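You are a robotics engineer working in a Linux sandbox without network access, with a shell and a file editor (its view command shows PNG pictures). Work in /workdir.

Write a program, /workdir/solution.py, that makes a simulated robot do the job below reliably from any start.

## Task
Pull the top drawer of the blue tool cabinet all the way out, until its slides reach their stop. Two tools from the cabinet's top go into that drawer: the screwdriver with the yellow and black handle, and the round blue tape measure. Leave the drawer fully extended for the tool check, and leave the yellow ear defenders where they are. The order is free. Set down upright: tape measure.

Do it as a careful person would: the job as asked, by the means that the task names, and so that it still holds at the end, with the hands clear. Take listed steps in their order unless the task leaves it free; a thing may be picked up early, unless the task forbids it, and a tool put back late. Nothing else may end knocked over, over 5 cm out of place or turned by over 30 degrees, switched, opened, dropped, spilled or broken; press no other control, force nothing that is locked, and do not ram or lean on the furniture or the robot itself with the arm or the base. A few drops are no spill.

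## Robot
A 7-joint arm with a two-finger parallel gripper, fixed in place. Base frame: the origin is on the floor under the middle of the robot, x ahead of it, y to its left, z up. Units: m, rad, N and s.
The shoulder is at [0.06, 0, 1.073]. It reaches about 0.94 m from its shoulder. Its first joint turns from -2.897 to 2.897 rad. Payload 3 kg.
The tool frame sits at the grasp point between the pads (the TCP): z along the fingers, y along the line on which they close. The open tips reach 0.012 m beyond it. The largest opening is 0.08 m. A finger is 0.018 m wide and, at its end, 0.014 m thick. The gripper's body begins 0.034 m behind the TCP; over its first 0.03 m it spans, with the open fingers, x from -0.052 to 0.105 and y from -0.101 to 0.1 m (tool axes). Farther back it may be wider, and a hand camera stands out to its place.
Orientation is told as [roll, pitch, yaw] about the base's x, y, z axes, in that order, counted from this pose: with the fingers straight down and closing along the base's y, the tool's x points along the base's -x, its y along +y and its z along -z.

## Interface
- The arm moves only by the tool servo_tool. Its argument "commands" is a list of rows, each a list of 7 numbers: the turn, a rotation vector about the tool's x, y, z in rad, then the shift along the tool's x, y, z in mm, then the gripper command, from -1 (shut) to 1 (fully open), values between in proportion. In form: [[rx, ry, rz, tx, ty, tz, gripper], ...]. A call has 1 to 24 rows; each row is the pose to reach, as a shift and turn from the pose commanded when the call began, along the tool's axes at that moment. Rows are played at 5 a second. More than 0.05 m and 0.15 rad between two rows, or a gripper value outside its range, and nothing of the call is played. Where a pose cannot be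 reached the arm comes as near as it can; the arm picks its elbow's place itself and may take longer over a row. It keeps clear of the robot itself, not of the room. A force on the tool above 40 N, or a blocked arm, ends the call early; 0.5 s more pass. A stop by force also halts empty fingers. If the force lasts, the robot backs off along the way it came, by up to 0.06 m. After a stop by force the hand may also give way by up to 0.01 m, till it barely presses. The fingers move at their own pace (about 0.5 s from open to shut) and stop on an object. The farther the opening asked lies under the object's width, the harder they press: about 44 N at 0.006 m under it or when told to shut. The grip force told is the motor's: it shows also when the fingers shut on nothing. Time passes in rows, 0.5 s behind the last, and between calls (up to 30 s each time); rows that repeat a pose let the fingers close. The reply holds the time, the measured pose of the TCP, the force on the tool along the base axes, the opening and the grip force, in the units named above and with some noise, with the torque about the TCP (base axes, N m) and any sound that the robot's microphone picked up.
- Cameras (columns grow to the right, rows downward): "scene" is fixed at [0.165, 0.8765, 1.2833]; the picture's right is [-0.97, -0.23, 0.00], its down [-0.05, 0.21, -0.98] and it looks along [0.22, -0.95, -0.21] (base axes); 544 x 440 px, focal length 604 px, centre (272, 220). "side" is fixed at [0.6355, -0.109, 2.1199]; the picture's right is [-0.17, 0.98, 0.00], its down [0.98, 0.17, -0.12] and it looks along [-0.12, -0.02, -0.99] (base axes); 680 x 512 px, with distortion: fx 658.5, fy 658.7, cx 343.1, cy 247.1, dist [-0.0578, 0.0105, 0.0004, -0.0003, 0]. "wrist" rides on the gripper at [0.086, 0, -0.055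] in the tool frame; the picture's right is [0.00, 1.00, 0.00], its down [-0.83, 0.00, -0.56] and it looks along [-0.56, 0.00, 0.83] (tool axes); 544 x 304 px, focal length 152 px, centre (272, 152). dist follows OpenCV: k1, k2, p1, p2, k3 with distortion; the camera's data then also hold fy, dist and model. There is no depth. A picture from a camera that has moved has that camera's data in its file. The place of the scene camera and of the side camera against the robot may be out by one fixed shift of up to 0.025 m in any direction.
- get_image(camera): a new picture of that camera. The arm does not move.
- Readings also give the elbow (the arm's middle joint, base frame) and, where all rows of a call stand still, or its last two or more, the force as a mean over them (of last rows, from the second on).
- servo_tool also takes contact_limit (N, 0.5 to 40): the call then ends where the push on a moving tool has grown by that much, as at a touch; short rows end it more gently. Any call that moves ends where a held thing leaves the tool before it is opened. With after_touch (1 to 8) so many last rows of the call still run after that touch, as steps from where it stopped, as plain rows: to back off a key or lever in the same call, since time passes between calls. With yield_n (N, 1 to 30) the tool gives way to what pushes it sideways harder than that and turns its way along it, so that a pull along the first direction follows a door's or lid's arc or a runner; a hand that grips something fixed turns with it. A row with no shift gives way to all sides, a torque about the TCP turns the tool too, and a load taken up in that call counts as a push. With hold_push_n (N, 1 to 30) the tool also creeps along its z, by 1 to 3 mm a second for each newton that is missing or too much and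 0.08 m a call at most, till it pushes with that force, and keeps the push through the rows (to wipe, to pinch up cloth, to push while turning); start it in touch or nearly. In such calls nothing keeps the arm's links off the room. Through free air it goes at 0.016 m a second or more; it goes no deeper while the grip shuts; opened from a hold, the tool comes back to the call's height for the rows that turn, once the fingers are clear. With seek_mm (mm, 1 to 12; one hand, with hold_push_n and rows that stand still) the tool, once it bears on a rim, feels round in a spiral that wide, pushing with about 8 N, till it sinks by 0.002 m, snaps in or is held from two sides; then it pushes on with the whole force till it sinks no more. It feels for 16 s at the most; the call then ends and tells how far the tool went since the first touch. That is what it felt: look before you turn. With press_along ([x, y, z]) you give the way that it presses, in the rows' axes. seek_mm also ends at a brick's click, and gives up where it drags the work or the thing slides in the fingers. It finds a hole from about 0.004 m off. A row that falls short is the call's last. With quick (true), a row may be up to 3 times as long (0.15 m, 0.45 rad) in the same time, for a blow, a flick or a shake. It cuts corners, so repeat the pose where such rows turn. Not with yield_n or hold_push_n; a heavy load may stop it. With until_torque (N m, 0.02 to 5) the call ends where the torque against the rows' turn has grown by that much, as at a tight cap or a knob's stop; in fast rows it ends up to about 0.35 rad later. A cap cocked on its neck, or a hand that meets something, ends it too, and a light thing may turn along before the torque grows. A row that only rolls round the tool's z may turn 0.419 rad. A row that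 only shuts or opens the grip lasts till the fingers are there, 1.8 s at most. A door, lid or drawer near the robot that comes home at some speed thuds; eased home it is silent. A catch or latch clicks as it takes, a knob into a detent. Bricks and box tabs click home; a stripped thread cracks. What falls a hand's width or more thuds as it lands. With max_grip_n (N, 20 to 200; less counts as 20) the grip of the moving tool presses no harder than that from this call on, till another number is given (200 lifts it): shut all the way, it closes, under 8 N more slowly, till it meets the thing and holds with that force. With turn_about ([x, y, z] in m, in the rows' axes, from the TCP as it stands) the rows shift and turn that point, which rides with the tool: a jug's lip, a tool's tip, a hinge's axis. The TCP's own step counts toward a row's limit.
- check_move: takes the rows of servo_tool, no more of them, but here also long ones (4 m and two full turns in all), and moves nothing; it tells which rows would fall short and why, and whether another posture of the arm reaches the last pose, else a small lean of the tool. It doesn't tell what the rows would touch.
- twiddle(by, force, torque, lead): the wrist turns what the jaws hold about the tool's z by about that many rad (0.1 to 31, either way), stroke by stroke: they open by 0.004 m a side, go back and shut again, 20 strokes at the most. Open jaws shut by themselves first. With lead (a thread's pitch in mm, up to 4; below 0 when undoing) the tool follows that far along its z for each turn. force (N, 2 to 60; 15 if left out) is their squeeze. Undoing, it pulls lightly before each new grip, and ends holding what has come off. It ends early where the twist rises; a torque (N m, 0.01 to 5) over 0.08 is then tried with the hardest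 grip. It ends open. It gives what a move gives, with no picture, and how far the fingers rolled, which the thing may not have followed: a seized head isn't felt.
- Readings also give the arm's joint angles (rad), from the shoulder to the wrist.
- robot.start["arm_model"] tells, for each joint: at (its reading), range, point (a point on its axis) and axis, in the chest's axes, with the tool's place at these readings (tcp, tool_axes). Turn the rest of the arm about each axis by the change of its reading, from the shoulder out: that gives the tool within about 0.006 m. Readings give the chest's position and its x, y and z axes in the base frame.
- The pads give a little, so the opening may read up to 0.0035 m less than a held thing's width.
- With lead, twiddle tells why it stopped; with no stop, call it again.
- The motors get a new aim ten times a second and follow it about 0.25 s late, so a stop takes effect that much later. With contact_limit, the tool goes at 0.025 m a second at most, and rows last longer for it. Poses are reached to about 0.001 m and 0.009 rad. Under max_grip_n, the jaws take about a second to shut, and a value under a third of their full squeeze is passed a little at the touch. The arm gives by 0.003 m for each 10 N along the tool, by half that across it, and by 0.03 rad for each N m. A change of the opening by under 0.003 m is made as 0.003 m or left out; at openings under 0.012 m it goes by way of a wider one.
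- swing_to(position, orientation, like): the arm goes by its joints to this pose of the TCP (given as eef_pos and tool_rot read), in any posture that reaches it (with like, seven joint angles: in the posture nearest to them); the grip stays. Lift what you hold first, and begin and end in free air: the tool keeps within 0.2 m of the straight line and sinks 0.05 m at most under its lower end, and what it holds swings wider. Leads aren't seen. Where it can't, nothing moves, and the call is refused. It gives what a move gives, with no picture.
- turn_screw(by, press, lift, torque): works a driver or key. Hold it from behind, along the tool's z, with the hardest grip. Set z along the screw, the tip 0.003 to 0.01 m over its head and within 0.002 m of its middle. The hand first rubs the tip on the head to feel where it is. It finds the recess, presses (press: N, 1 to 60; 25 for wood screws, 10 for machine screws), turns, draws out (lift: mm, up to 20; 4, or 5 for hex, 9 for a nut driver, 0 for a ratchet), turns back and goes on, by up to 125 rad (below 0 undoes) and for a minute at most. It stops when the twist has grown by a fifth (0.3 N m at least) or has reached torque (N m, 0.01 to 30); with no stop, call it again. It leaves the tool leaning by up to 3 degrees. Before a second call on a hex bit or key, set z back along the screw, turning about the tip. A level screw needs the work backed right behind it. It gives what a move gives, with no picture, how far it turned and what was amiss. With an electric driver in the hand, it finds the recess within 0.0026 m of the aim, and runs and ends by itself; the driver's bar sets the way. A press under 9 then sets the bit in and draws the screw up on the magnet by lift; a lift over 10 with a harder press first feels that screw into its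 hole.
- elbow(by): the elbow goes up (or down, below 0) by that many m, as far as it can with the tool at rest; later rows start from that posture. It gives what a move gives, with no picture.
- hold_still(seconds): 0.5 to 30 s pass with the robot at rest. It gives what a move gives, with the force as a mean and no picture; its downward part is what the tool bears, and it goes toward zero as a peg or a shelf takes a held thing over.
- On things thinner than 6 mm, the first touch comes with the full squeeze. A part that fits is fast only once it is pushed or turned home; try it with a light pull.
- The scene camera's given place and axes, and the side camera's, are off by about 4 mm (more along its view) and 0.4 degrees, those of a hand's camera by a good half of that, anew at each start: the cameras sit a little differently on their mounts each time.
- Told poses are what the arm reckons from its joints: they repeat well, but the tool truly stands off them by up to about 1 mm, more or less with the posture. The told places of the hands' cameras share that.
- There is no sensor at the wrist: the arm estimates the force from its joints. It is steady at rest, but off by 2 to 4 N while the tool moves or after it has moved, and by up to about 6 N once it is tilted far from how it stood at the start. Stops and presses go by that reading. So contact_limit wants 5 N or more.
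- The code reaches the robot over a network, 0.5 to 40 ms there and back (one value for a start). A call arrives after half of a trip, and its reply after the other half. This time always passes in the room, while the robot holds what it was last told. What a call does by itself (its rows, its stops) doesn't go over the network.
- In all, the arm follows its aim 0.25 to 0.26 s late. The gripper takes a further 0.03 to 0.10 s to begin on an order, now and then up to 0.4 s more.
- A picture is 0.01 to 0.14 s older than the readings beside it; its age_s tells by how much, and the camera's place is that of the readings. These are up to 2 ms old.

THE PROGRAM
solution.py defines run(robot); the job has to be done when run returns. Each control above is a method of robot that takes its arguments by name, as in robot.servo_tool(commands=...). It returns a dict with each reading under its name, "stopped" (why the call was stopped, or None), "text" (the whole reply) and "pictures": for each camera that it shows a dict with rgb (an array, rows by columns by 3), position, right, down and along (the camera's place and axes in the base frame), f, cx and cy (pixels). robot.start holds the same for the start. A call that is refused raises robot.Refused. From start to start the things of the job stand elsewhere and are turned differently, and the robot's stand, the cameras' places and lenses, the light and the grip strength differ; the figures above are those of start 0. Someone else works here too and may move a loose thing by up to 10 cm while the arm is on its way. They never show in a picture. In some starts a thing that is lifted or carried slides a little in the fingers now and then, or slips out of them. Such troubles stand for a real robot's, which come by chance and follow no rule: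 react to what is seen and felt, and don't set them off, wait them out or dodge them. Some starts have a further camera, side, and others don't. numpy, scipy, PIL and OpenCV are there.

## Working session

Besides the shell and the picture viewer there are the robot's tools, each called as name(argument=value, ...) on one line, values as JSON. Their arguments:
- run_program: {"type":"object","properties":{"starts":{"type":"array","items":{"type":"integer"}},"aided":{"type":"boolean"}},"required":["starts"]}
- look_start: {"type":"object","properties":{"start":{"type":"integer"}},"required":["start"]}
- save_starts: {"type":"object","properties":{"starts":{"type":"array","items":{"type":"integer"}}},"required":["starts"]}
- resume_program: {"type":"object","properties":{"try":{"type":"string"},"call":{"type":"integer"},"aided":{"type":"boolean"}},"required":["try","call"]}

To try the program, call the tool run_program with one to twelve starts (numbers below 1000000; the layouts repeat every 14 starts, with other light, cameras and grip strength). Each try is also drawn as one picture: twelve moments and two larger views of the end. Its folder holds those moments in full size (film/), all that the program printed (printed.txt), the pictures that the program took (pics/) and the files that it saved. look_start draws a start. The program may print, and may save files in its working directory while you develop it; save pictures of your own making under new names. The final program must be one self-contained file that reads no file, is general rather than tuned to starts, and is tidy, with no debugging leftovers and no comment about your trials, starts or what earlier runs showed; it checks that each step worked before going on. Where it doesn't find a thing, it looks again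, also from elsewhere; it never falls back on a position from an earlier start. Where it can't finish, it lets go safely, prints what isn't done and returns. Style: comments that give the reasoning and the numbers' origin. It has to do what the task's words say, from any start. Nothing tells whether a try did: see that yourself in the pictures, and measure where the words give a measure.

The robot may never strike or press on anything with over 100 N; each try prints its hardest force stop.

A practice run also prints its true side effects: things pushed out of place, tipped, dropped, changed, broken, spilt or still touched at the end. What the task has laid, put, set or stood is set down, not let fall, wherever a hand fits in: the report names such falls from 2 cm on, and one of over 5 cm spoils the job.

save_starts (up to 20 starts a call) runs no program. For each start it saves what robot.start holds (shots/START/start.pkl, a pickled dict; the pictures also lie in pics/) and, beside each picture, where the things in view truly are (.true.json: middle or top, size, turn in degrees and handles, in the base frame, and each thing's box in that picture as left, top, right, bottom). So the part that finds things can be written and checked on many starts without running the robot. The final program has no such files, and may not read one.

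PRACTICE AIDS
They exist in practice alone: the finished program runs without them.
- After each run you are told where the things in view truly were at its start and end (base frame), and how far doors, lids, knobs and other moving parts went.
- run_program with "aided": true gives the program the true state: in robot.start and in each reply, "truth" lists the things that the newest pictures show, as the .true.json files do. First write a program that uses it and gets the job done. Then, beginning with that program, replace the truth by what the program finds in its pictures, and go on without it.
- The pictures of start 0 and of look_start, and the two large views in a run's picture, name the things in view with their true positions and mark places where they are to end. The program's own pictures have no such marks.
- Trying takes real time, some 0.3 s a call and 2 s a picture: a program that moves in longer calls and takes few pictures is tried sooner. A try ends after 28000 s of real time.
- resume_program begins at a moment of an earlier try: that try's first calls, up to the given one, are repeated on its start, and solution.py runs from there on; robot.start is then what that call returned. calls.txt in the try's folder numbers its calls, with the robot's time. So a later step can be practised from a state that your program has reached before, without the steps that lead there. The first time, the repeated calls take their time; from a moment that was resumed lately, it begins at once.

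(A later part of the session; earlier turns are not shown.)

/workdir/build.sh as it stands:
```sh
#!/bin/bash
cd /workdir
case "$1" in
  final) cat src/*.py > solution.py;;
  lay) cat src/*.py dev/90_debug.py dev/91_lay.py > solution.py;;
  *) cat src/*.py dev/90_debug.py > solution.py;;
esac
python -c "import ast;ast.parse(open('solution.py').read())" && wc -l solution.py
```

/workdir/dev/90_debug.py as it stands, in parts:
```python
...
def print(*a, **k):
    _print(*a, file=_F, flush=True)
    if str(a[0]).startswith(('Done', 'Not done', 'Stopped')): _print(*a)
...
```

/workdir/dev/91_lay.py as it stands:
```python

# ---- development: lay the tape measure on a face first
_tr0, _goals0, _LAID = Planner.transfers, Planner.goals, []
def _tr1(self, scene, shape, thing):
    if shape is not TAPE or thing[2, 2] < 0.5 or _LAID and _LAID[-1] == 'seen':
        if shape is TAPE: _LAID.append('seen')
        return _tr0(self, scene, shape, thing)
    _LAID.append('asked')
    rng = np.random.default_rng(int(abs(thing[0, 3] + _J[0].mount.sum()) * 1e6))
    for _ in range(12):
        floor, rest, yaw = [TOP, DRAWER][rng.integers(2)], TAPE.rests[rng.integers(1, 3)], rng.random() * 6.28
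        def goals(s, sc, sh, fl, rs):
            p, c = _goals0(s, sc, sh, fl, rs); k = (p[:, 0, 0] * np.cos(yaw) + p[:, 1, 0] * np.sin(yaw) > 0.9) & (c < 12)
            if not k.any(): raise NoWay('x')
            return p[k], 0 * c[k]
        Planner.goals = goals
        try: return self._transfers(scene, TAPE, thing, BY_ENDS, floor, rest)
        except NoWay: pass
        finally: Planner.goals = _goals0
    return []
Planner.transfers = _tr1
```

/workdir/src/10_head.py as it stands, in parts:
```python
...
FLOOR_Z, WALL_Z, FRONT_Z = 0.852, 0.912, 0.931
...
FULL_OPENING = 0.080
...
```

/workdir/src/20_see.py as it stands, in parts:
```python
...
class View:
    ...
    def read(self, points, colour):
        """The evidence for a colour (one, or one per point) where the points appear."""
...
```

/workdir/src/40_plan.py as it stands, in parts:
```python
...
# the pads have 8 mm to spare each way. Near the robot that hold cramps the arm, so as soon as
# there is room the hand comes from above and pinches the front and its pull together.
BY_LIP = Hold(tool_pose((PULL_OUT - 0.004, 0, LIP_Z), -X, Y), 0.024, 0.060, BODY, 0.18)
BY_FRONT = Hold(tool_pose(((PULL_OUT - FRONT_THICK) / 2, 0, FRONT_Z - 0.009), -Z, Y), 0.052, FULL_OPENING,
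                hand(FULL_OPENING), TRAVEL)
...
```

```bash
cd /workdir && for s in 2012 2004 2003; do echo == $s; grep -v "swing\|search\|    fit" runs/025_start$s/dbg.txt | cut -c1-260; done; for s in 2010 2011 2012; do echo == $s; sed -n 30,43p runs/024_start$s/calls.txt | tr '\n' ';'; echo; done; echo;  sed -n 30,43p runs/025_start2012/calls.txt | tr '\n' ';'
```

```text
== 2012
mount [0.6 0.4 2.8]
cabinet [0.541 0.35 ] -179.95
#12 survey ext 0.0005 [0.541 0.35 ] {'ear defenders': ([0.739, 0.449, 1.001], 22), 'screwdriver': ([0.639, 0.299, 0.975], 14), 'tape measure': ([0.872, 0.213, 0.993], 126)} contents 13112 cpu 8
  #17 feel left 0.0006 {} [ 0.995  0.478  0.005  2.246 -2.105  1.354 -1.929]
  #18 shut 0.0239
  #19 drawn to 0.1792 [ 1.199  0.375  0.208  2.461 -1.766  1.592 -1.892] 0.0239
#29 survey ext 0.1775 [0.541 0.35 ] {'ear defenders': ([0.739, 0.449, 1.001], 22), 'screwdriver': ([0.639, 0.299, 0.975], 14), 'tape measure': ([0.872, 0.213, 0.993], 126)} contents 13112 cpu 10
  #34 feel left 0.0007 {} [ 1.178  0.229 -0.168  2.194  0.059  0.724 -0.599]
  #35 shut 0.054
  #36 drawn to 0.3130 [ 1.285  0.075 -0.042  2.41   0.028  0.644 -0.351] 0.0542
  #37 stopped: stopped in row 13: the force on the tool changed by as much as was asked; the commanded pose now lies on the r | at [0.1583, 0.4696, 0.923] F [0.8, 0.3, 0.8] open 0.0542
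  #37 feel left 0.0215 {'limit': 12, 'expected': 0.021} [ 1.328  0.033  0.031  2.463  0.028  0.635 -0.232]
  #37 drawn to 0.3735 [ 1.328  0.033  0.031  2.463  0.028  0.635 -0.232] 0.0542
#53 survey ext 0.3745 [0.541 0.351] {'ear defenders': ([0.74, 0.449, 1.001], 21), 'screwdriver': ([0.639, 0.299, 0.975], 14), 'tape measure': ([0.872, 0.214, 0.993], 127)} contents 2033 cpu 23
  #59 approach tape measure [0.869 0.213 0.993] corr [-2.717 -0.19   0.   ] -2.2 dir [-0.383 -0.111 -0.917] at [3.827 1.106 9.172] lift 0.06 w 0.032 cost 9.6 tilt 23/23 from [-0.3289, 0.1373, 0.9935, -0.9648] goal [0.075, -0.1498, 0.8855, 0.0003]
  #61 feel left 0.0005 {} [ 0.375  1.012 -0.103  0.759 -0.284  1.169  1.407]
  #62 shut 0.0323
  #67 stopped: stopped in row 8: the force on the tool changed by as much as was asked; the commanded pose now lies on the ro | at [0.462, 0.5007, 0.8931] F [-1.8, -0.4, 2.6] open 0.0319
  #67 feel left 0.0234 {'expected': 0.028} [ 0.777  0.449  0.154  1.998 -0.738  0.569  1.513]
#83 survey ext 0.3745 [0.541 0.351] {'ear defenders': ([0.739, 0.45, 1.001], 23), 'screwdriver': ([0.639, 0.299, 0.975], 14), 'tape measure': ([0.469, 0.503, 0.885], -178)} contents 1886 cpu 42
  #89 approach screwdriver [0.64  0.298 0.975] corr [ 1.227 -0.222  0.   ] 0.9 dir [ 0.  0. -1.] at [ 6. -0.  2.] lift 0.04 w 0.032 cost 4.0 tilt 0/0 from [-0.099, 0.0522, 0.9755, -2.8821] goal [0.21, -0.1201, 0.8675, 2.8794]
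  #91 feel left 0.0005 {} [ 0.644  0.431 -0.194  1.728  0.093  0.995  0.155]
  #92 shut 0.0325
  #96 stopped: stopped in row 7: the force on the tool changed by as much as was asked; the commanded pose now lies on the ro | at [0.3363, 0.4692, 0.8689] F [-0.9, -0.5, 1.8] open 0.0325
  #96 feel left 0.0244 {'expected': 0.028} [ 1.052  0.307 -0.014  2.244  0.014  0.588  1.293]
#112 survey ext 0.3745 [0.541 0.35 ] {'ear defenders': ([0.74, 0.45, 1.001], 22), 'screwdriver': ([0.329, 0.471, 0.867], -17), 'tape measure': ([0.469, 0.503, 0.885], -178)} contents 2004 cpu 57
Done: the drawer is out at its stop, with the screwdriver and the upright tape measure in it.
== 2004
mount [-0.6  1.  -4.4]
cabinet [ 0.63  -0.134] 135.01
#12 survey ext 0.0000 [ 0.63  -0.134] {'ear defenders': ([0.901, -0.204, 1.001], -23), 'screwdriver': ([0.675, -0.521, 0.975], 63), 'tape measure': ([0.677, -0.181, 0.993], -28)} contents 13112 cpu 8
  #17 feel left 0.0009 {} [ 0.229  0.522 -0.028  2.161 -2.101  1.312  1.183]
  #18 shut 0.024
  #19 drawn to 0.1774 [ 0.433  0.405  0.148  2.398 -1.794  1.555  1.223] 0.024
#29 survey ext 0.1755 [ 0.63  -0.134] {'ear defenders': ([0.901, -0.204, 1.001], -23), 'screwdriver': ([0.675, -0.521, 0.975], 63), 'tape measure': ([0.677, -0.181, 0.993], -28)} contents 13112 cpu 10
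  #34 feel left 0.0007 {} [ 0.342  0.168 -0.192  2.279  0.058  0.7   -0.674]
  #35 shut 0.054
  #36 drawn to 0.3119 [ 0.475 -0.005 -0.08   2.512 -0.009  0.639 -0.386] 0.054
  #37 stopped: stopped in row 13: the force on the tool changed by as much as was asked; the commanded pose now lies on the r | at [0.4434, 0.2204, 0.9219] F [-0.1, -0.5, 1.2] open 0.054
  #37 feel left 0.0214 {'limit': 12, 'expected': 0.021} [ 0.531 -0.058 -0.009  2.578 -0.009  0.623 -0.257]
  #37 drawn to 0.3736 [ 0.531 -0.058 -0.009  2.578 -0.009  0.623 -0.257] 0.054
#53 survey ext 0.3735 [ 0.629 -0.135] {'ear defenders': ([0.902, -0.204, 1.001], -23), 'screwdriver': ([0.674, -0.521, 0.975], 63), 'tape measure': ([0.676, -0.181, 0.993], -27)} contents 1628 cpu 23
  #59 approach tape measure [ 0.677 -0.18   0.993] corr [1.576 0.653 0.   ] 1.3 dir [-0.131  0.    -0.991] at [1.305 0.    9.914] lift 0.04 w 0.032 cost 7.9 tilt 8/8 from [-0.0659, -0.0015, 0.9935, -2.7968] goal [0.2851, -0.0453, 0.8855, 2.8787]
  #61 feel left 0.0010 {} [ 0.131  0.469 -0.503  1.632  0.248  1.227 -0.002]
  #62 shut 0.0321
  #66 stopped: stopped in row 7: the force on the tool changed by as much as was asked; the commanded pose now lies on the ro | at [0.4604, 0.0983, 0.8961] F [-0.3, 2.1, -0.2] open 0.0321
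  #66 feel left 0.0257 {'expected': 0.028} [ 0.483 -0.058 -0.271  2.655  0.199  0.592  1.093]
#82 survey ext 0.3735 [ 0.629 -0.135] {'ear defenders': ([0.902, -0.204, 1.001], -23), 'screwdriver': ([0.675, -0.521, 0.975], 64), 'tape measure': ([0.459, 0.096, 0.885], -58)} contents 1748 cpu 42
  #88 approach screwdriver [ 0.675 -0.52   0.975] corr [0.678 1.117 0.   ] -3.1 dir [-0.131 -0.119 -0.984] at [7.044 0.95  7.875] lift 0.04 w 0.032 cost 5.5 tilt 10/8 from [-0.3051, 0.2412, 0.9755, -1.2965] goal [0.135, -0.1491, 0.8675, -0.263]
  #90 feel left 0.0011 {} [-0.654  0.878 -0.03   0.998 -0.096  1.127 -1.686]
  #91 shut 0.0
Setback: the screwdriver is not between the jaws; looking again.
#107 survey ext 0.3725 [ 0.63  -0.134] {'ear defenders': ([0.902, -0.203, 1.001], -23), 'screwdriver': ([0.652, -0.43, 0.975], 60), 'tape measure': ([0.459, 0.096, 0.885], -59)} contents 1824 cpu 56
  #113 approach screwdriver [ 0.655 -0.426  0.975] corr [2.701 3.943 0.   ] -2.2 dir [ 0.  0. -1.] at [ 6. -0.  2.] lift 0.04 w 0.032 cost 3.6 tilt 0/0 from [-0.2236, 0.189, 0.9755, -1.3428] goal [0.165, -0.1495, 0.8675, -0.5242]
  #115 feel left 0.0006 {} [-0.442  0.681 -0.236  1.33   0.159  1.154 -1.709]
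  #116 shut 0.0329
  #121 stopped: stopped in row 7: the force on the tool changed by as much as was asked; the commanded pose now lies on the ro | at [0.6172, 0.094, 0.8692] F [0.0, 1.7, 1.7] open 0.0329
  #121 feel left 0.0247 {'expected': 0.028} [ 0.08   0.354  0.087  2.169 -0.059  0.62  -1.625]
#137 survey ext 0.3725 [ 0.63  -0.134] {'ear defenders': ([0.902, -0.204, 1.001], -24), 'screwdriver': ([0.618, 0.083, 0.867], 107), 'tape measure': ([0.459, 0.096, 0.885], -58)} contents 1776 cpu 71
Done: the drawer is out at its stop, with the screwdriver and the upright tape measure in it.
== 2003
mount [-0.8  2.4 -4. ]
cabinet [0.541 0.4  ] -179.68
#12 survey ext 0.0005 [0.541 0.4  ] {'ear defenders': ([0.727, 0.502, 1.001], 22), 'screwdriver': ([0.69, 0.103, 0.975], 47), 'tape measure': ([0.802, 0.297, 0.993], 4)} contents 13112 cpu 7
  #17 feel left 0.0005 {} [ 1.075  0.555 -0.028  2.103 -2.037  1.321  1.148]
  #18 shut 0.024
  #19 drawn to 0.1782 [ 1.265  0.452  0.157  2.311 -1.752  1.576  1.183] 0.024
#29 survey ext 0.1765 [0.541 0.4  ] {'ear defenders': ([0.727, 0.502, 1.001], 22), 'screwdriver': ([0.69, 0.103, 0.975], 47), 'tape measure': ([0.802, 0.297, 0.993], 4)} contents 13112 cpu 9
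  #34 feel left 0.0002 {} [ 1.374  0.22  -0.377  2.224  0.119  0.717 -0.665]
  #35 shut 0.0539
  #36 drawn to 0.3131 [ 1.499  0.051 -0.258  2.443  0.003  0.642 -0.332] 0.0539
  #37 stopped: stopped in row 9: the force on the tool changed by as much as was asked; the commanded pose now lies on the ro | at [0.1815, 0.4585, 0.923] F [-4.7, 2.0, 0.6] open 0.0502
  #38 stopped: stopped in row 7: the force on the tool changed by as much as was asked; the commanded pose now lies on the ro | at [0.1557, 0.4583, 0.9234] F [1.3, 0.6, 1.2] open 0.05
  #38 feel left 0.0189 {'limit': 12, 'expected': 0.021} [ 1.543  0.003 -0.176  2.498  0.     0.635 -0.206]
  #38 drawn to 0.3761 [ 1.543  0.003 -0.176  2.498  0.     0.635 -0.206] 0.05
#54 survey ext 0.3745 [0.541 0.4  ] {'ear defenders': ([0.728, 0.503, 1.001], 22), 'screwdriver': ([0.69, 0.104, 0.975], 47), 'tape measure': ([0.802, 0.297, 0.993], 2)} contents 1712 cpu 22
  #60 approach tape measure [0.804 0.297 0.993] corr [ 1.256 -0.101  0.   ] 2.2 dir [ 0.259 -0.    -0.966] at [-2.588  0.     9.659] lift 0.04 w 0.032 cost 7.2 tilt 15/15 from [-0.2625, 0.1049, 0.9935, -3.0689] goal [0.255, -0.0599, 0.8855, 3.1362]
  #62 feel left 0.0006 {} [ 0.386  0.745  0.012  1.211 -0.108  0.934 -2.772]
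  #63 shut 0.032
  #65 stopped: stopped in row 11: the held thing left the tool; the commanded pose is now the measured one | at [0.6831, 0.3318, 1.0427] F [0.0, -0.3, 1.8] open 0.0
Setback: the arm did not get where it was sent (stopped in row 11: the held thing left the tool; the commanded pose is now the measured one); looking again.
#81 survey ext 0.3745 [0.54 0.4 ] {'ear defenders': ([0.728, 0.503, 1.001], 22), 'screwdriver': ([0.689, 0.104, 0.975], 47), 'tape measure': ([0.732, 0.314, 0.993], -4)} contents 1740 cpu 40
  #87 approach tape measure [0.732 0.314 0.993] corr [0.313 0.    0.   ] 3.6 dir [ 0.  0. -1.] at [ 0.  0. 10.] lift 0.04 w 0.032 cost 7.7 tilt 0/0 from [-0.1916, 0.0873, 0.9935, 3.1287] goal [0.285, -0.1199, 0.8855, -2.8849]
  #89 feel left 0.0009 {} [ 0.595  0.703 -0.234  1.225  0.164  1.232  0.368]
  #90 shut 0.032
  #95 stopped: stopped in row 8: the force on the tool changed by as much as was asked; the commanded pose now lies on the ro | at [0.2553, 0.5199, 0.8954] F [-0.9, 0.5, -0.2] open 0.032
  #95 feel left 0.0249 {'expected': 0.028} [ 1.18   0.278  0.03   2.203 -0.005  0.658  0.946]
#111 survey ext 0.3745 [0.54 0.4 ] {'ear defenders': ([0.727, 0.503, 1.001], 22), 'screwdriver': ([0.689, 0.104, 0.975], 47), 'tape measure': ([0.257, 0.52, 0.885], 14)} contents 1806 cpu 60
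  #124 approach screwdriver [0.753 0.133 0.975] corr [-0.903 -1.595  0.   ] -0.4 dir [ 0.  0. -1.] at [ 6. -0.  2.] lift 0.04 w 0.032 cost 4.2 tilt 0/0 from [-0.2113, 0.2676, 0.9755, -2.3383] goal [0.15, -0.1649, 0.8675, -0.2673]
  #126 feel left 0.0006 {} [-0.241  0.668  0.578  1.454 -0.384  1.129 -0.408]
  #127 shut 0.033
  #129 stopped: stopped in row 9: the held thing left the tool; the commanded pose is now the measured one | at [0.7084, 0.1914, 1.0172] F [-0.5, -1.0, 1.3] open 0.0
Setback: the arm did not get where it was sent (stopped in row 9: the held thing left the tool; the commanded pose is now the measured one); looking again.
#145 survey ext 0.3745 [0.54 0.4 ] {'ear defenders': ([0.727, 0.503, 1.001], 22), 'screwdriver': ([0.72, 0.155, 0.975], 51), 'tape measure': ([0.257, 0.519, 0.885], 14)} contents 1866 cpu 77
  #151 approach screwdriver [0.72  0.157 0.975] corr [0.073 1.191 0.   ] -0.9 dir [ 0.  0. -1.] at [6. 0. 2.] lift 0.04 w 0.032 cost 4.0 tilt 0/0 from [-0.1784, 0.2449, 0.9755, -2.2676] goal [0.1502, -0.1647, 0.8675, -0.267]
  #153 feel left 0.0004 {} [ 0.052  0.506  0.222  1.613 -0.124  1.033 -0.567]
  #154 shut 0.033
  #159 stopped: stopped in row 7: the force on the tool changed by as much as was asked; the commanded pose now lies on the ro | at [0.3832, 0.5662, 0.8701] F [-1.7, -1.5, 2.3] open 0.033
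  #159 feel left 0.0256 {'expected': 0.028} [ 0.515  0.663  0.599  1.794 -0.483  0.836 -1.527]
#175 survey ext 0.3745 [0.54 0.4 ] {'ear defenders': ([0.727, 0.502, 1.001], 22), 'screwdriver': ([0.389, 0.564, 0.867], 166), 'tape measure': ([0.257, 0.52, 0.885], 13)} contents 1721 cpu 92
Done: the drawer is out at its stop, with the screwdriver and the upright tape measure in it.
== 2010
30 58.9 s swing_to;31 58.9 s check_move;32 59.9 s servo_tool;33 62.6 s servo_tool;34 65.5 s servo_tool;35 68.1 s servo_tool;36 70.4 s servo_tool;37 74.2 s servo_tool;38 75.8 s servo_tool;39 76.9 s servo_tool;40 77.9 s servo_tool;41 80.9 s servo_tool;42 82.6 s swing_to;43 83.6 s hold_still;
== 2011
30 59.4 s swing_to;31 59.4 s check_move;32 60.4 s servo_tool;33 63.1 s servo_tool;34 66.0 s servo_tool;35 68.3 s servo_tool;36 71.2 s servo_tool;37 75.0 s servo_tool;38 76.2 s servo_tool;39 77.3 s servo_tool;40 78.2 s servo_tool;41 81.3 s servo_tool;42 83.1 s swing_to;43 84.2 s hold_still;
== 2012
30 62.8 s swing_to;31 62.8 s check_move;32 63.7 s servo_tool;33 66.5 s servo_tool;34 69.3 s servo_tool;35 71.9 s servo_tool;36 74.1 s servo_tool;37 78.7 s servo_tool;38 79.8 s servo_tool;39 80.9 s servo_tool;40 81.8 s servo_tool;41 84.9 s servo_tool;42 86.6 s swing_to;43 87.6 s hold_still;

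30 64.4 s swing_to;31 64.4 s check_move;32 65.3 s servo_tool;33 68.0 s servo_tool;34 71.0 s servo_tool;35 73.5 s servo_tool;36 75.8 s servo_tool;37 79.5 s servo_tool;38 80.7 s servo_tool;39 81.8 s servo_tool;40 82.7 s servo_tool;41 86.0 s servo_tool;42 87.7 s swing_to;43 88.7 s hold_still;
```

```bash
cd /workdir && cat > solution.py <<'EOF'
def run(robot):
    print(robot.start["text"][:900])
EOF
```

```text
(no output)
```

resume_program(try="024_start2012", call=37)

```text
start 2012: the program ran to its end; ended at 79 s after 0 calls; force stops 1, the hardest at 40 N; side effects: tool cabinet drawer6 is still touched; picture: runs/026_start2012/film.png
truly, at the start (base frame, m): top tool cabinet drawer middle [0.671, 0.35, 0.872], slid to 0.0 (shut 0.0, open 0.375); flat screwdriver middle [0.697, 0.315, 0.975], turned 15.0 degrees; tape measure middle [0.871, 0.214, 0.993], turned 126.0 degrees
truly, at the end (base frame, m): top tool cabinet drawer middle [0.296, 0.35, 0.872], slid to 0.375 (shut 0.0, open 0.375); flat screwdriver middle [0.697, 0.315, 0.975], turned 15.0 degrees; top tool cabinet drawer inside top [0.386, 0.35, 0.852], turned -90.0 degrees; tape measure middle [0.871, 0.214, 0.993], turned 126.0 degrees; cross screwdriver middle [0.306, 0.25, 0.867], turned 90.0 degrees; cross screwdriver middle [0.376, 0.25, 0.867], turned 90.0 degrees; cross screwdriver middle [0.446, 0.25, 0.867], turned 90.0 degrees
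truly, parts that move: top tool cabinet drawer slides from 0 (shut) to 375 (open) mm: 0 at the start, 0 to 375 on the way, 375 at the end; second tool cabinet drawer slides from 0 (shut) to 375 (open) mm: 0 at the start, 0 to 0 on the way, 0 at the end; third tool cabinet drawer slides from 0 (shut) to 375 (open) mm: 0 at the start, 0 to 0 on the way, 0 at the end; fourth tool cabinet drawer slides from 0 (shut) to 375 (open) mm: 0 at the start, 0 to 0 on the way, 0 at the end
time_s: 78.7
eef_pos: [0.1565, 0.4697, 0.923]
tool_rot: [0.0, 0.002, 1.569]
force: [0.9, -0.1, 2.4]
wrist_torque: [0.07, -0.53, -0.21]
opening: 0.05
finger_force: 38.2
joint angles: [1.367, 0.035, 0.002, 2.457, 0.0, 0.651, -0.201]
elbow: [0.0791, 0.0921, 1.386]
joints allow a turn about the tool's z of: [2.269, -3.316]
chest position: [0.0001, -0.0001, 1.073]
chest axes: [[1.0, 0.0, 0.0], [0.0, 1.0, 0.0], [0.0, 0.0, 1.0]]
stops so far: 1, the hardest at 40 N
stopped in row 16: the force on the tool changed by as much as was asked; the commanded pose now lies on the row's line, as far along as the tool got
```

resume_program(try="024_start2012", call=36)

```text
start 2012: the program ran to its end; ended at 74 s after 0 calls; force stops 1, the hardest at 40 N; side effects: tool cabinet drawer6 is still touched; tool cabinet drawer6 was not taken as far as it goes; picture: runs/027_start2012/film.png
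truly, at the start (base frame, m): top tool cabinet drawer middle [0.671, 0.35, 0.872], slid to 0.0 (shut 0.0, open 0.375); flat screwdriver middle [0.697, 0.315, 0.975], turned 15.0 degrees; tape measure middle [0.871, 0.214, 0.993], turned 126.0 degrees
truly, at the end (base frame, m): top tool cabinet drawer middle [0.375, 0.35, 0.872], slid to 0.2966 (shut 0.0, open 0.375); flat screwdriver middle [0.697, 0.315, 0.975], turned 15.0 degrees; top tool cabinet drawer inside top [0.464, 0.35, 0.852], turned -90.0 degrees; tape measure middle [0.871, 0.214, 0.993], turned 126.0 degrees; cross screwdriver middle [0.384, 0.25, 0.867], turned 90.0 degrees; cross screwdriver middle [0.454, 0.25, 0.867], turned 90.0 degrees; cross screwdriver middle [0.524, 0.25, 0.867], turned 90.0 degrees
truly, parts that move: top tool cabinet drawer slides from 0 (shut) to 375 (open) mm: 0 at the start, 0 to 296.6 on the way, 296.6 at the end; second tool cabinet drawer slides from 0 (shut) to 375 (open) mm: 0 at the start, 0 to 0 on the way, 0 at the end; third tool cabinet drawer slides from 0 (shut) to 375 (open) mm: 0 at the start, 0 to 0 on the way, 0 at the end; fourth tool cabinet drawer slides from 0 (shut) to 375 (open) mm: 0 at the start, 0 to 0 on the way, 0 at the end
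time_s: 74.1
eef_pos: [0.2348, 0.4697, 0.9226]
tool_rot: [-0.01, 0.003, 1.571]
force: [-5.7, -1.4, 2.9]
wrist_torque: [0.2, -0.47, -0.07]
opening: 0.0502
finger_force: 38.7
joint angles: [1.306, 0.091, -0.089, 2.384, -0.003, 0.667, -0.349]
elbow: [0.0961, 0.1051, 1.38]
joints allow a turn about the tool's z of: [2.443, -3.316]
chest position: [-0.0001, -0.0002, 1.073]
chest axes: [[1.0, 0.0, 0.0001], [0.0, 1.0, 0.0001], [-0.0001, -0.0001, 1.0]]
stops so far: 1, the hardest at 40 N
stopped in row 9: the force on the tool passed its limit at 40 N (the readings are from after the stop); the commanded pose is now the measured one
```

resume_program(try="024_start2012", call=35)

```text
start 2012: the program ran to its end; ended at 72 s after 0 calls; force stops 0; side effects: tool cabinet drawer6 is still touched; tool cabinet drawer6 was not taken as far as it goes; picture: runs/028_start2012/film.png
truly, at the start (base frame, m): top tool cabinet drawer middle [0.671, 0.35, 0.872], slid to 0.0 (shut 0.0, open 0.375); flat screwdriver middle [0.697, 0.315, 0.975], turned 15.0 degrees; tape measure middle [0.871, 0.214, 0.993], turned 126.0 degrees
truly, at the end (base frame, m): top tool cabinet drawer middle [0.493, 0.35, 0.872], slid to 0.1784 (shut 0.0, open 0.375); flat screwdriver middle [0.697, 0.315, 0.975], turned 15.0 degrees; tape measure middle [0.871, 0.214, 0.993], turned 126.0 degrees; cross screwdriver middle [0.573, 0.25, 0.867], turned 90.0 degrees; second tool cabinet drawer middle [0.671, 0.35, 0.779], slid to 0.0 (shut 0.0, open 0.375); cross screwdriver middle [0.643, 0.25, 0.867], turned 90.0 degrees; ear defenders middle [0.724, 0.5, 1.001], turned 20.0 degrees; third tool cabinet drawer middle [0.671, 0.35, 0.685], slid to 0.0 (shut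 0.0, open 0.375)
truly, parts that move: top tool cabinet drawer slides from 0 (shut) to 375 (open) mm: 0 at the start, 0 to 178.6 on the way, 178.4 at the end; second tool cabinet drawer slides from 0 (shut) to 375 (open) mm: 0 at the start, 0 to 0 on the way, 0 at the end; third tool cabinet drawer slides from 0 (shut) to 375 (open) mm: 0 at the start, 0 to 0 on the way, 0 at the end; fourth tool cabinet drawer slides from 0 (shut) to 375 (open) mm: 0 at the start, 0 to 0 on the way, 0 at the end
time_s: 71.9
eef_pos: [0.3549, 0.4699, 0.9222]
tool_rot: [-0.007, 0.005, 1.569]
force: [-3.0, -0.9, 0.8]
mean force: [-1.3, 0.99, 1.33]
wrist_torque: [-0.29, -0.92, -0.35]
opening: 0.0538
finger_force: 39.1
joint angles: [1.199, 0.229, -0.188, 2.192, 0.052, 0.726, -0.593]
elbow: [0.1291, 0.135, 1.362]
joints allow a turn about the tool's z of: [2.793, -3.142]
chest position: [-0.0, -0.0002, 1.073]
chest axes: [[1.0, 0.0, 0.0001], [0.0, 1.0, 0.0001], [-0.0001, -0.0001, 1.0]]
```

```bash
cd /workdir && cp final_v1.py solution.py
```

```text
(no output)
```

```bash
cd /workdir && for d in runs/02[0-3]_start* runs/025_*; do echo -n "$(basename $d): "; grep -h "drawn to\|shut 0.05" $d/dbg.txt | awk '{ if ($2=="shut") printf "shut %s | ", $3; else printf "%s->%s | ", $4, $NF }'; echo; done
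```

```text
020_start114: 
020_start117: 
020_start124: 
020_start125: 
021_start126: 
021_start127: 
021_start128: 
021_start129: 
021_start130: 
021_start131: 
021_start132: 
021_start133: 
021_start134: 
021_start135: 
021_start136: 
021_start137: 
022_start138: 0.1791->0.0241 | shut 0.054 | 0.3129->0.0536 | 0.3745->0.054 | 
022_start139: 0.1793->0.0238 | shut 0.0539 | 0.3121->0.0539 | 0.3420->0.0539 | shut 0.0539 | 0.3435->0.0539 | 0.3434->0.0539 | 
022_start140: 0.1790->0.0239 | shut 0.0539 | 0.3133->0.0542 | 0.3712->0.0541 | 
022_start141: 0.1783->0.0238 | 0.3118->0.0499 | 0.3761->0.0499 | 
022_start142: 0.1790->0.0239 | shut 0.0539 | 0.3113->0.0538 | 0.3745->0.0539 | 
022_start143: 0.1779->0.024 | shut 0.05 | 0.3106->0.05 | 0.3748->0.05 | 
022_start144: 0.1783->0.024 | shut 0.05 | 0.3115->0.05 | 0.3750->0.05 | 
022_start145: 0.1780->0.024 | shut 0.0539 | 0.3113->0.0537 | 0.3758->0.0537 | 
022_start146: 0.1774->0.024 | shut 0.054 | 0.3122->0.054 | 0.3757->0.0499 | 
022_start147: 0.1788->0.0239 | shut 0.0538 | 0.3114->0.054 | 0.3733->0.054 | 
022_start148: 0.1788->0.024 | shut 0.0539 | 0.3106->0.0539 | 0.3735->0.0539 | 
022_start149: 0.1781->0.0238 | shut 0.0538 | 0.3134->0.0538 | 0.3756->0.0542 | 
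023_start1150: 0.1777->0.024 | shut 0.054 | 0.3115->0.054 | 0.3766->0.0538 | 
023_start1151: 0.1778->0.0238 | shut 0.0539 | 0.3113->0.0539 | 0.3750->0.0539 | 
023_start1152: 0.1772->0.0238 | shut 0.0539 | 0.3121->0.0499 | 0.3755->0.0499 | 
023_start1153: 0.1786->0.0239 | shut 0.0539 | 0.3111->0.0536 | 0.3745->0.0539 | 
023_start1154: 0.1780->0.0239 | shut 0.0538 | 0.3113->0.0538 | 0.3744->0.0538 | 
023_start1155: 0.1780->0.024 | shut 0.054 | 0.3124->0.0538 | 0.3727->0.0538 | 
023_start1156: 0.1782->0.0238 | shut 0.0539 | 0.3108->0.0539 | 0.3736->0.0539 | 
023_start1157: 0.1782->0.024 | shut 0.054 | 0.3117->0.0538 | 0.3734->0.054 | 
023_start1158: 0.1793->0.0238 | shut 0.054 | 0.3130->0.0536 | 0.3738->0.054 | 
023_start1159: 0.1768->0.0239 | shut 0.0538 | 0.3118->0.0538 | 0.3747->0.0538 | 
023_start1160: 0.1793->0.0239 | shut 0.054 | 0.3120->0.0538 | 0.3750->0.0538 | 
023_start1162: 0.1785->0.024 | shut 0.0539 | 0.3129->0.0539 | 0.3741->0.0503 | 
025_start2003: 0.1782->0.024 | shut 0.0539 | 0.3131->0.0539 | 0.3761->0.05 | 
025_start2004: 0.1774->0.024 | shut 0.054 | 0.3119->0.054 | 0.3736->0.054 | 
025_start2012: 0.1792->0.0239 | shut 0.054 | 0.3130->0.0542 | 0.3735->0.0542 | grep: runs/020_start114/dbg.txt: No such file or directory
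grep: runs/020_start117/dbg.txt: No such file or directory
grep: runs/020_start124/dbg.txt: No such file or directory
grep: runs/020_start125/dbg.txt: No such file or directory
grep: runs/021_start126/dbg.txt: No such file or directory
grep: runs/021_start127/dbg.txt: No such file or directory
grep: runs/021_start128/dbg.txt: No such file or directory
grep: runs/021_start129/dbg.txt: No such file or directory
grep: runs/021_start130/dbg.txt: No such file or directory
grep: runs/021_start131/dbg.txt: No such file or directory
grep: runs/021_start132/dbg.txt: No such file or directory
grep: runs/021_start133/dbg.txt: No such file or directory
grep: runs/021_start134/dbg.txt: No such file or directory
grep: runs/021_start135/dbg.txt: No such file or directory
grep: runs/021_start136/dbg.txt: No such file or directory
grep: runs/021_start137/dbg.txt: No such file or directory
```

```bash
cd /workdir && ls runs/027_start2012 runs/027_start2012/film runs/028_start2012/film | head -60
```

```text
runs/027_start2012:
calls.txt
film
film.png
printed.txt
solution.py

runs/027_start2012/film:
00_0s.png
01_8s.png
02_18s.png
03_27s.png
04_33s.png
05_38s.png
06_43s.png
07_49s.png
08_55s.png
09_63s.png
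10_69s.png
11_74s.png

runs/028_start2012/film:
00_0s.png
01_8s.png
02_18s.png
03_27s.png
04_33s.png
05_38s.png
06_43s.png
07_49s.png
08_55s.png
09_63s.png
10_69s.png
11_72s.png
```

```bash
cd /workdir && cat > solution.py <<'EOF'
def run(robot):
    def go(dz, g, n=3):
        return robot.servo_tool(commands=[[0, 0, 0, 0, 0, dz, g]] * n)
    print(robot.start["eef_pos"])
    go(-8, 1)
    for i in range(9):
        r = robot.servo_tool(commands=[[0, 0, 0, 0, 0, 0, g] for g in (0.6, 0.52, 0.45, 0.38, 0.3, 0.22, -1, -1)])
        print(r["eef_pos"], r["opening"], r["force"], r["wrist_torque"], r["stopped"])
        go(0, 1)
        go(2, 1)
    go(-60, 1, 1) if False else [go(-30, 1) for _ in range(3)]
EOF
```

```text
(no output)
```

resume_program(try="024_start2012", call=34)

```text
start 2012: the program ran to its end; ended at 120 s after 31 calls; force stops 0; side effects: tool cabinet drawer6 was not taken as far as it goes; picture: runs/029_start2012/film.png
truly, at the start (base frame, m): top tool cabinet drawer middle [0.671, 0.35, 0.872], slid to 0.0 (shut 0.0, open 0.375); flat screwdriver middle [0.697, 0.315, 0.975], turned 15.0 degrees; tape measure middle [0.871, 0.214, 0.993], turned 126.0 degrees
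truly, at the end (base frame, m): top tool cabinet drawer middle [0.494, 0.35, 0.872], slid to 0.1776 (shut 0.0, open 0.375); flat screwdriver middle [0.697, 0.315, 0.975], turned 15.0 degrees; top tool cabinet drawer inside top [0.583, 0.35, 0.852], turned -90.0 degrees; tape measure middle [0.871, 0.214, 0.993], turned 126.0 degrees; cross screwdriver middle [0.573, 0.25, 0.867], turned 90.0 degrees; ear defenders middle [0.724, 0.5, 1.001], turned 20.0 degrees; cross screwdriver middle [0.643, 0.25, 0.867], turned 90.0 degrees; second tool cabinet drawer middle [0.671, 0.35, 0.779], slid to 0.0 (shut 0.0, open 0.375)
truly, parts that move: top tool cabinet drawer slides from 0 (shut) to 375 (open) mm: 0 at the start, 0 to 178.6 on the way, 177.6 at the end; second tool cabinet drawer slides from 0 (shut) to 375 (open) mm: 0 at the start, 0 to 0 on the way, 0 at the end; third tool cabinet drawer slides from 0 (shut) to 375 (open) mm: 0 at the start, 0 to 0 on the way, 0 at the end; fourth tool cabinet drawer slides from 0 (shut) to 375 (open) mm: 0 at the start, 0 to 0 on the way, 0 at the end
[0.3554, 0.4699, 0.9223]
[0.3539, 0.4696, 0.9296] 0.05 [-3.9, 0.6, 0.3] [0.11, -0.66, -0.31] None
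[0.3546, 0.4697, 0.9282] 0.05 [-4.5, 0.3, 0.7] [-0.03, -0.79, -0.33] None
[0.3548, 0.4701, 0.9261] 0.05 [-0.3, 1.6, 0.1] [-0.19, -0.87, -0.31] None
[0.3549, 0.4701, 0.9247] 0.05 [0.5, 2.1, 0.8] [-0.31, -0.83, -0.28] None
[0.356, 0.4701, 0.9226] 0.054 [2.8, 4.9, 0.5] [-0.48, -0.49, -0.12] None
[0.3558, 0.4701, 0.9206] 0.054 [-0.3, 2.4, -0.4] [-0.21, -0.92, -0.22] None
[0.3555, 0.4702, 0.9183] 0.054 [0.5, 2.5, 0.4] [-0.16, 0.67, 0.31] None
[0.3556, 0.4702, 0.9163] 0.054 [0.7, 1.2, 1.7] [0.09, 0.74, 0.39] None
[0.3555, 0.4703, 0.9144] 0.054 [1.6, 1.4, 1.5] [0.15, 0.91, 0.45] None
```

```bash
cd /workdir && cp final_v1.py solution.py
```

```text
(no output)
```

```bash
cd /workdir && python - <<'EOF'
def sub(path, old, new):
    s = open(path).read()
    assert s.count(old) == 1, (path, old, s.count(old))
    open(path, 'w').write(s.replace(old, new))
sub('src/40_plan.py', """# there is room the hand comes from above and pinches the front and its pull together.
""", """# there is room the hand comes from above and pinches the front and its pull together. Behind the
# front, the drawer's wall makes a 4 mm ledge: the finger reaches 8 mm past it, so as not to snap off it.
""")
sub('src/40_plan.py', "0, FRONT_Z - 0.009), -Z, Y), 0.052, FULL_OPENING,", "0, WALL_Z + 0.004), -Z, Y), 0.054, FULL_OPENING,")
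EOF
./build.sh; python -c "print([(s,s%14) for s in range(2014,2026)])"
```

```text
1385 solution.py
[(2014, 12), (2015, 13), (2016, 0), (2017, 1), (2018, 2), (2019, 3), (2020, 4), (2021, 5), (2022, 6), (2023, 7), (2024, 8), (2025, 9)]
```

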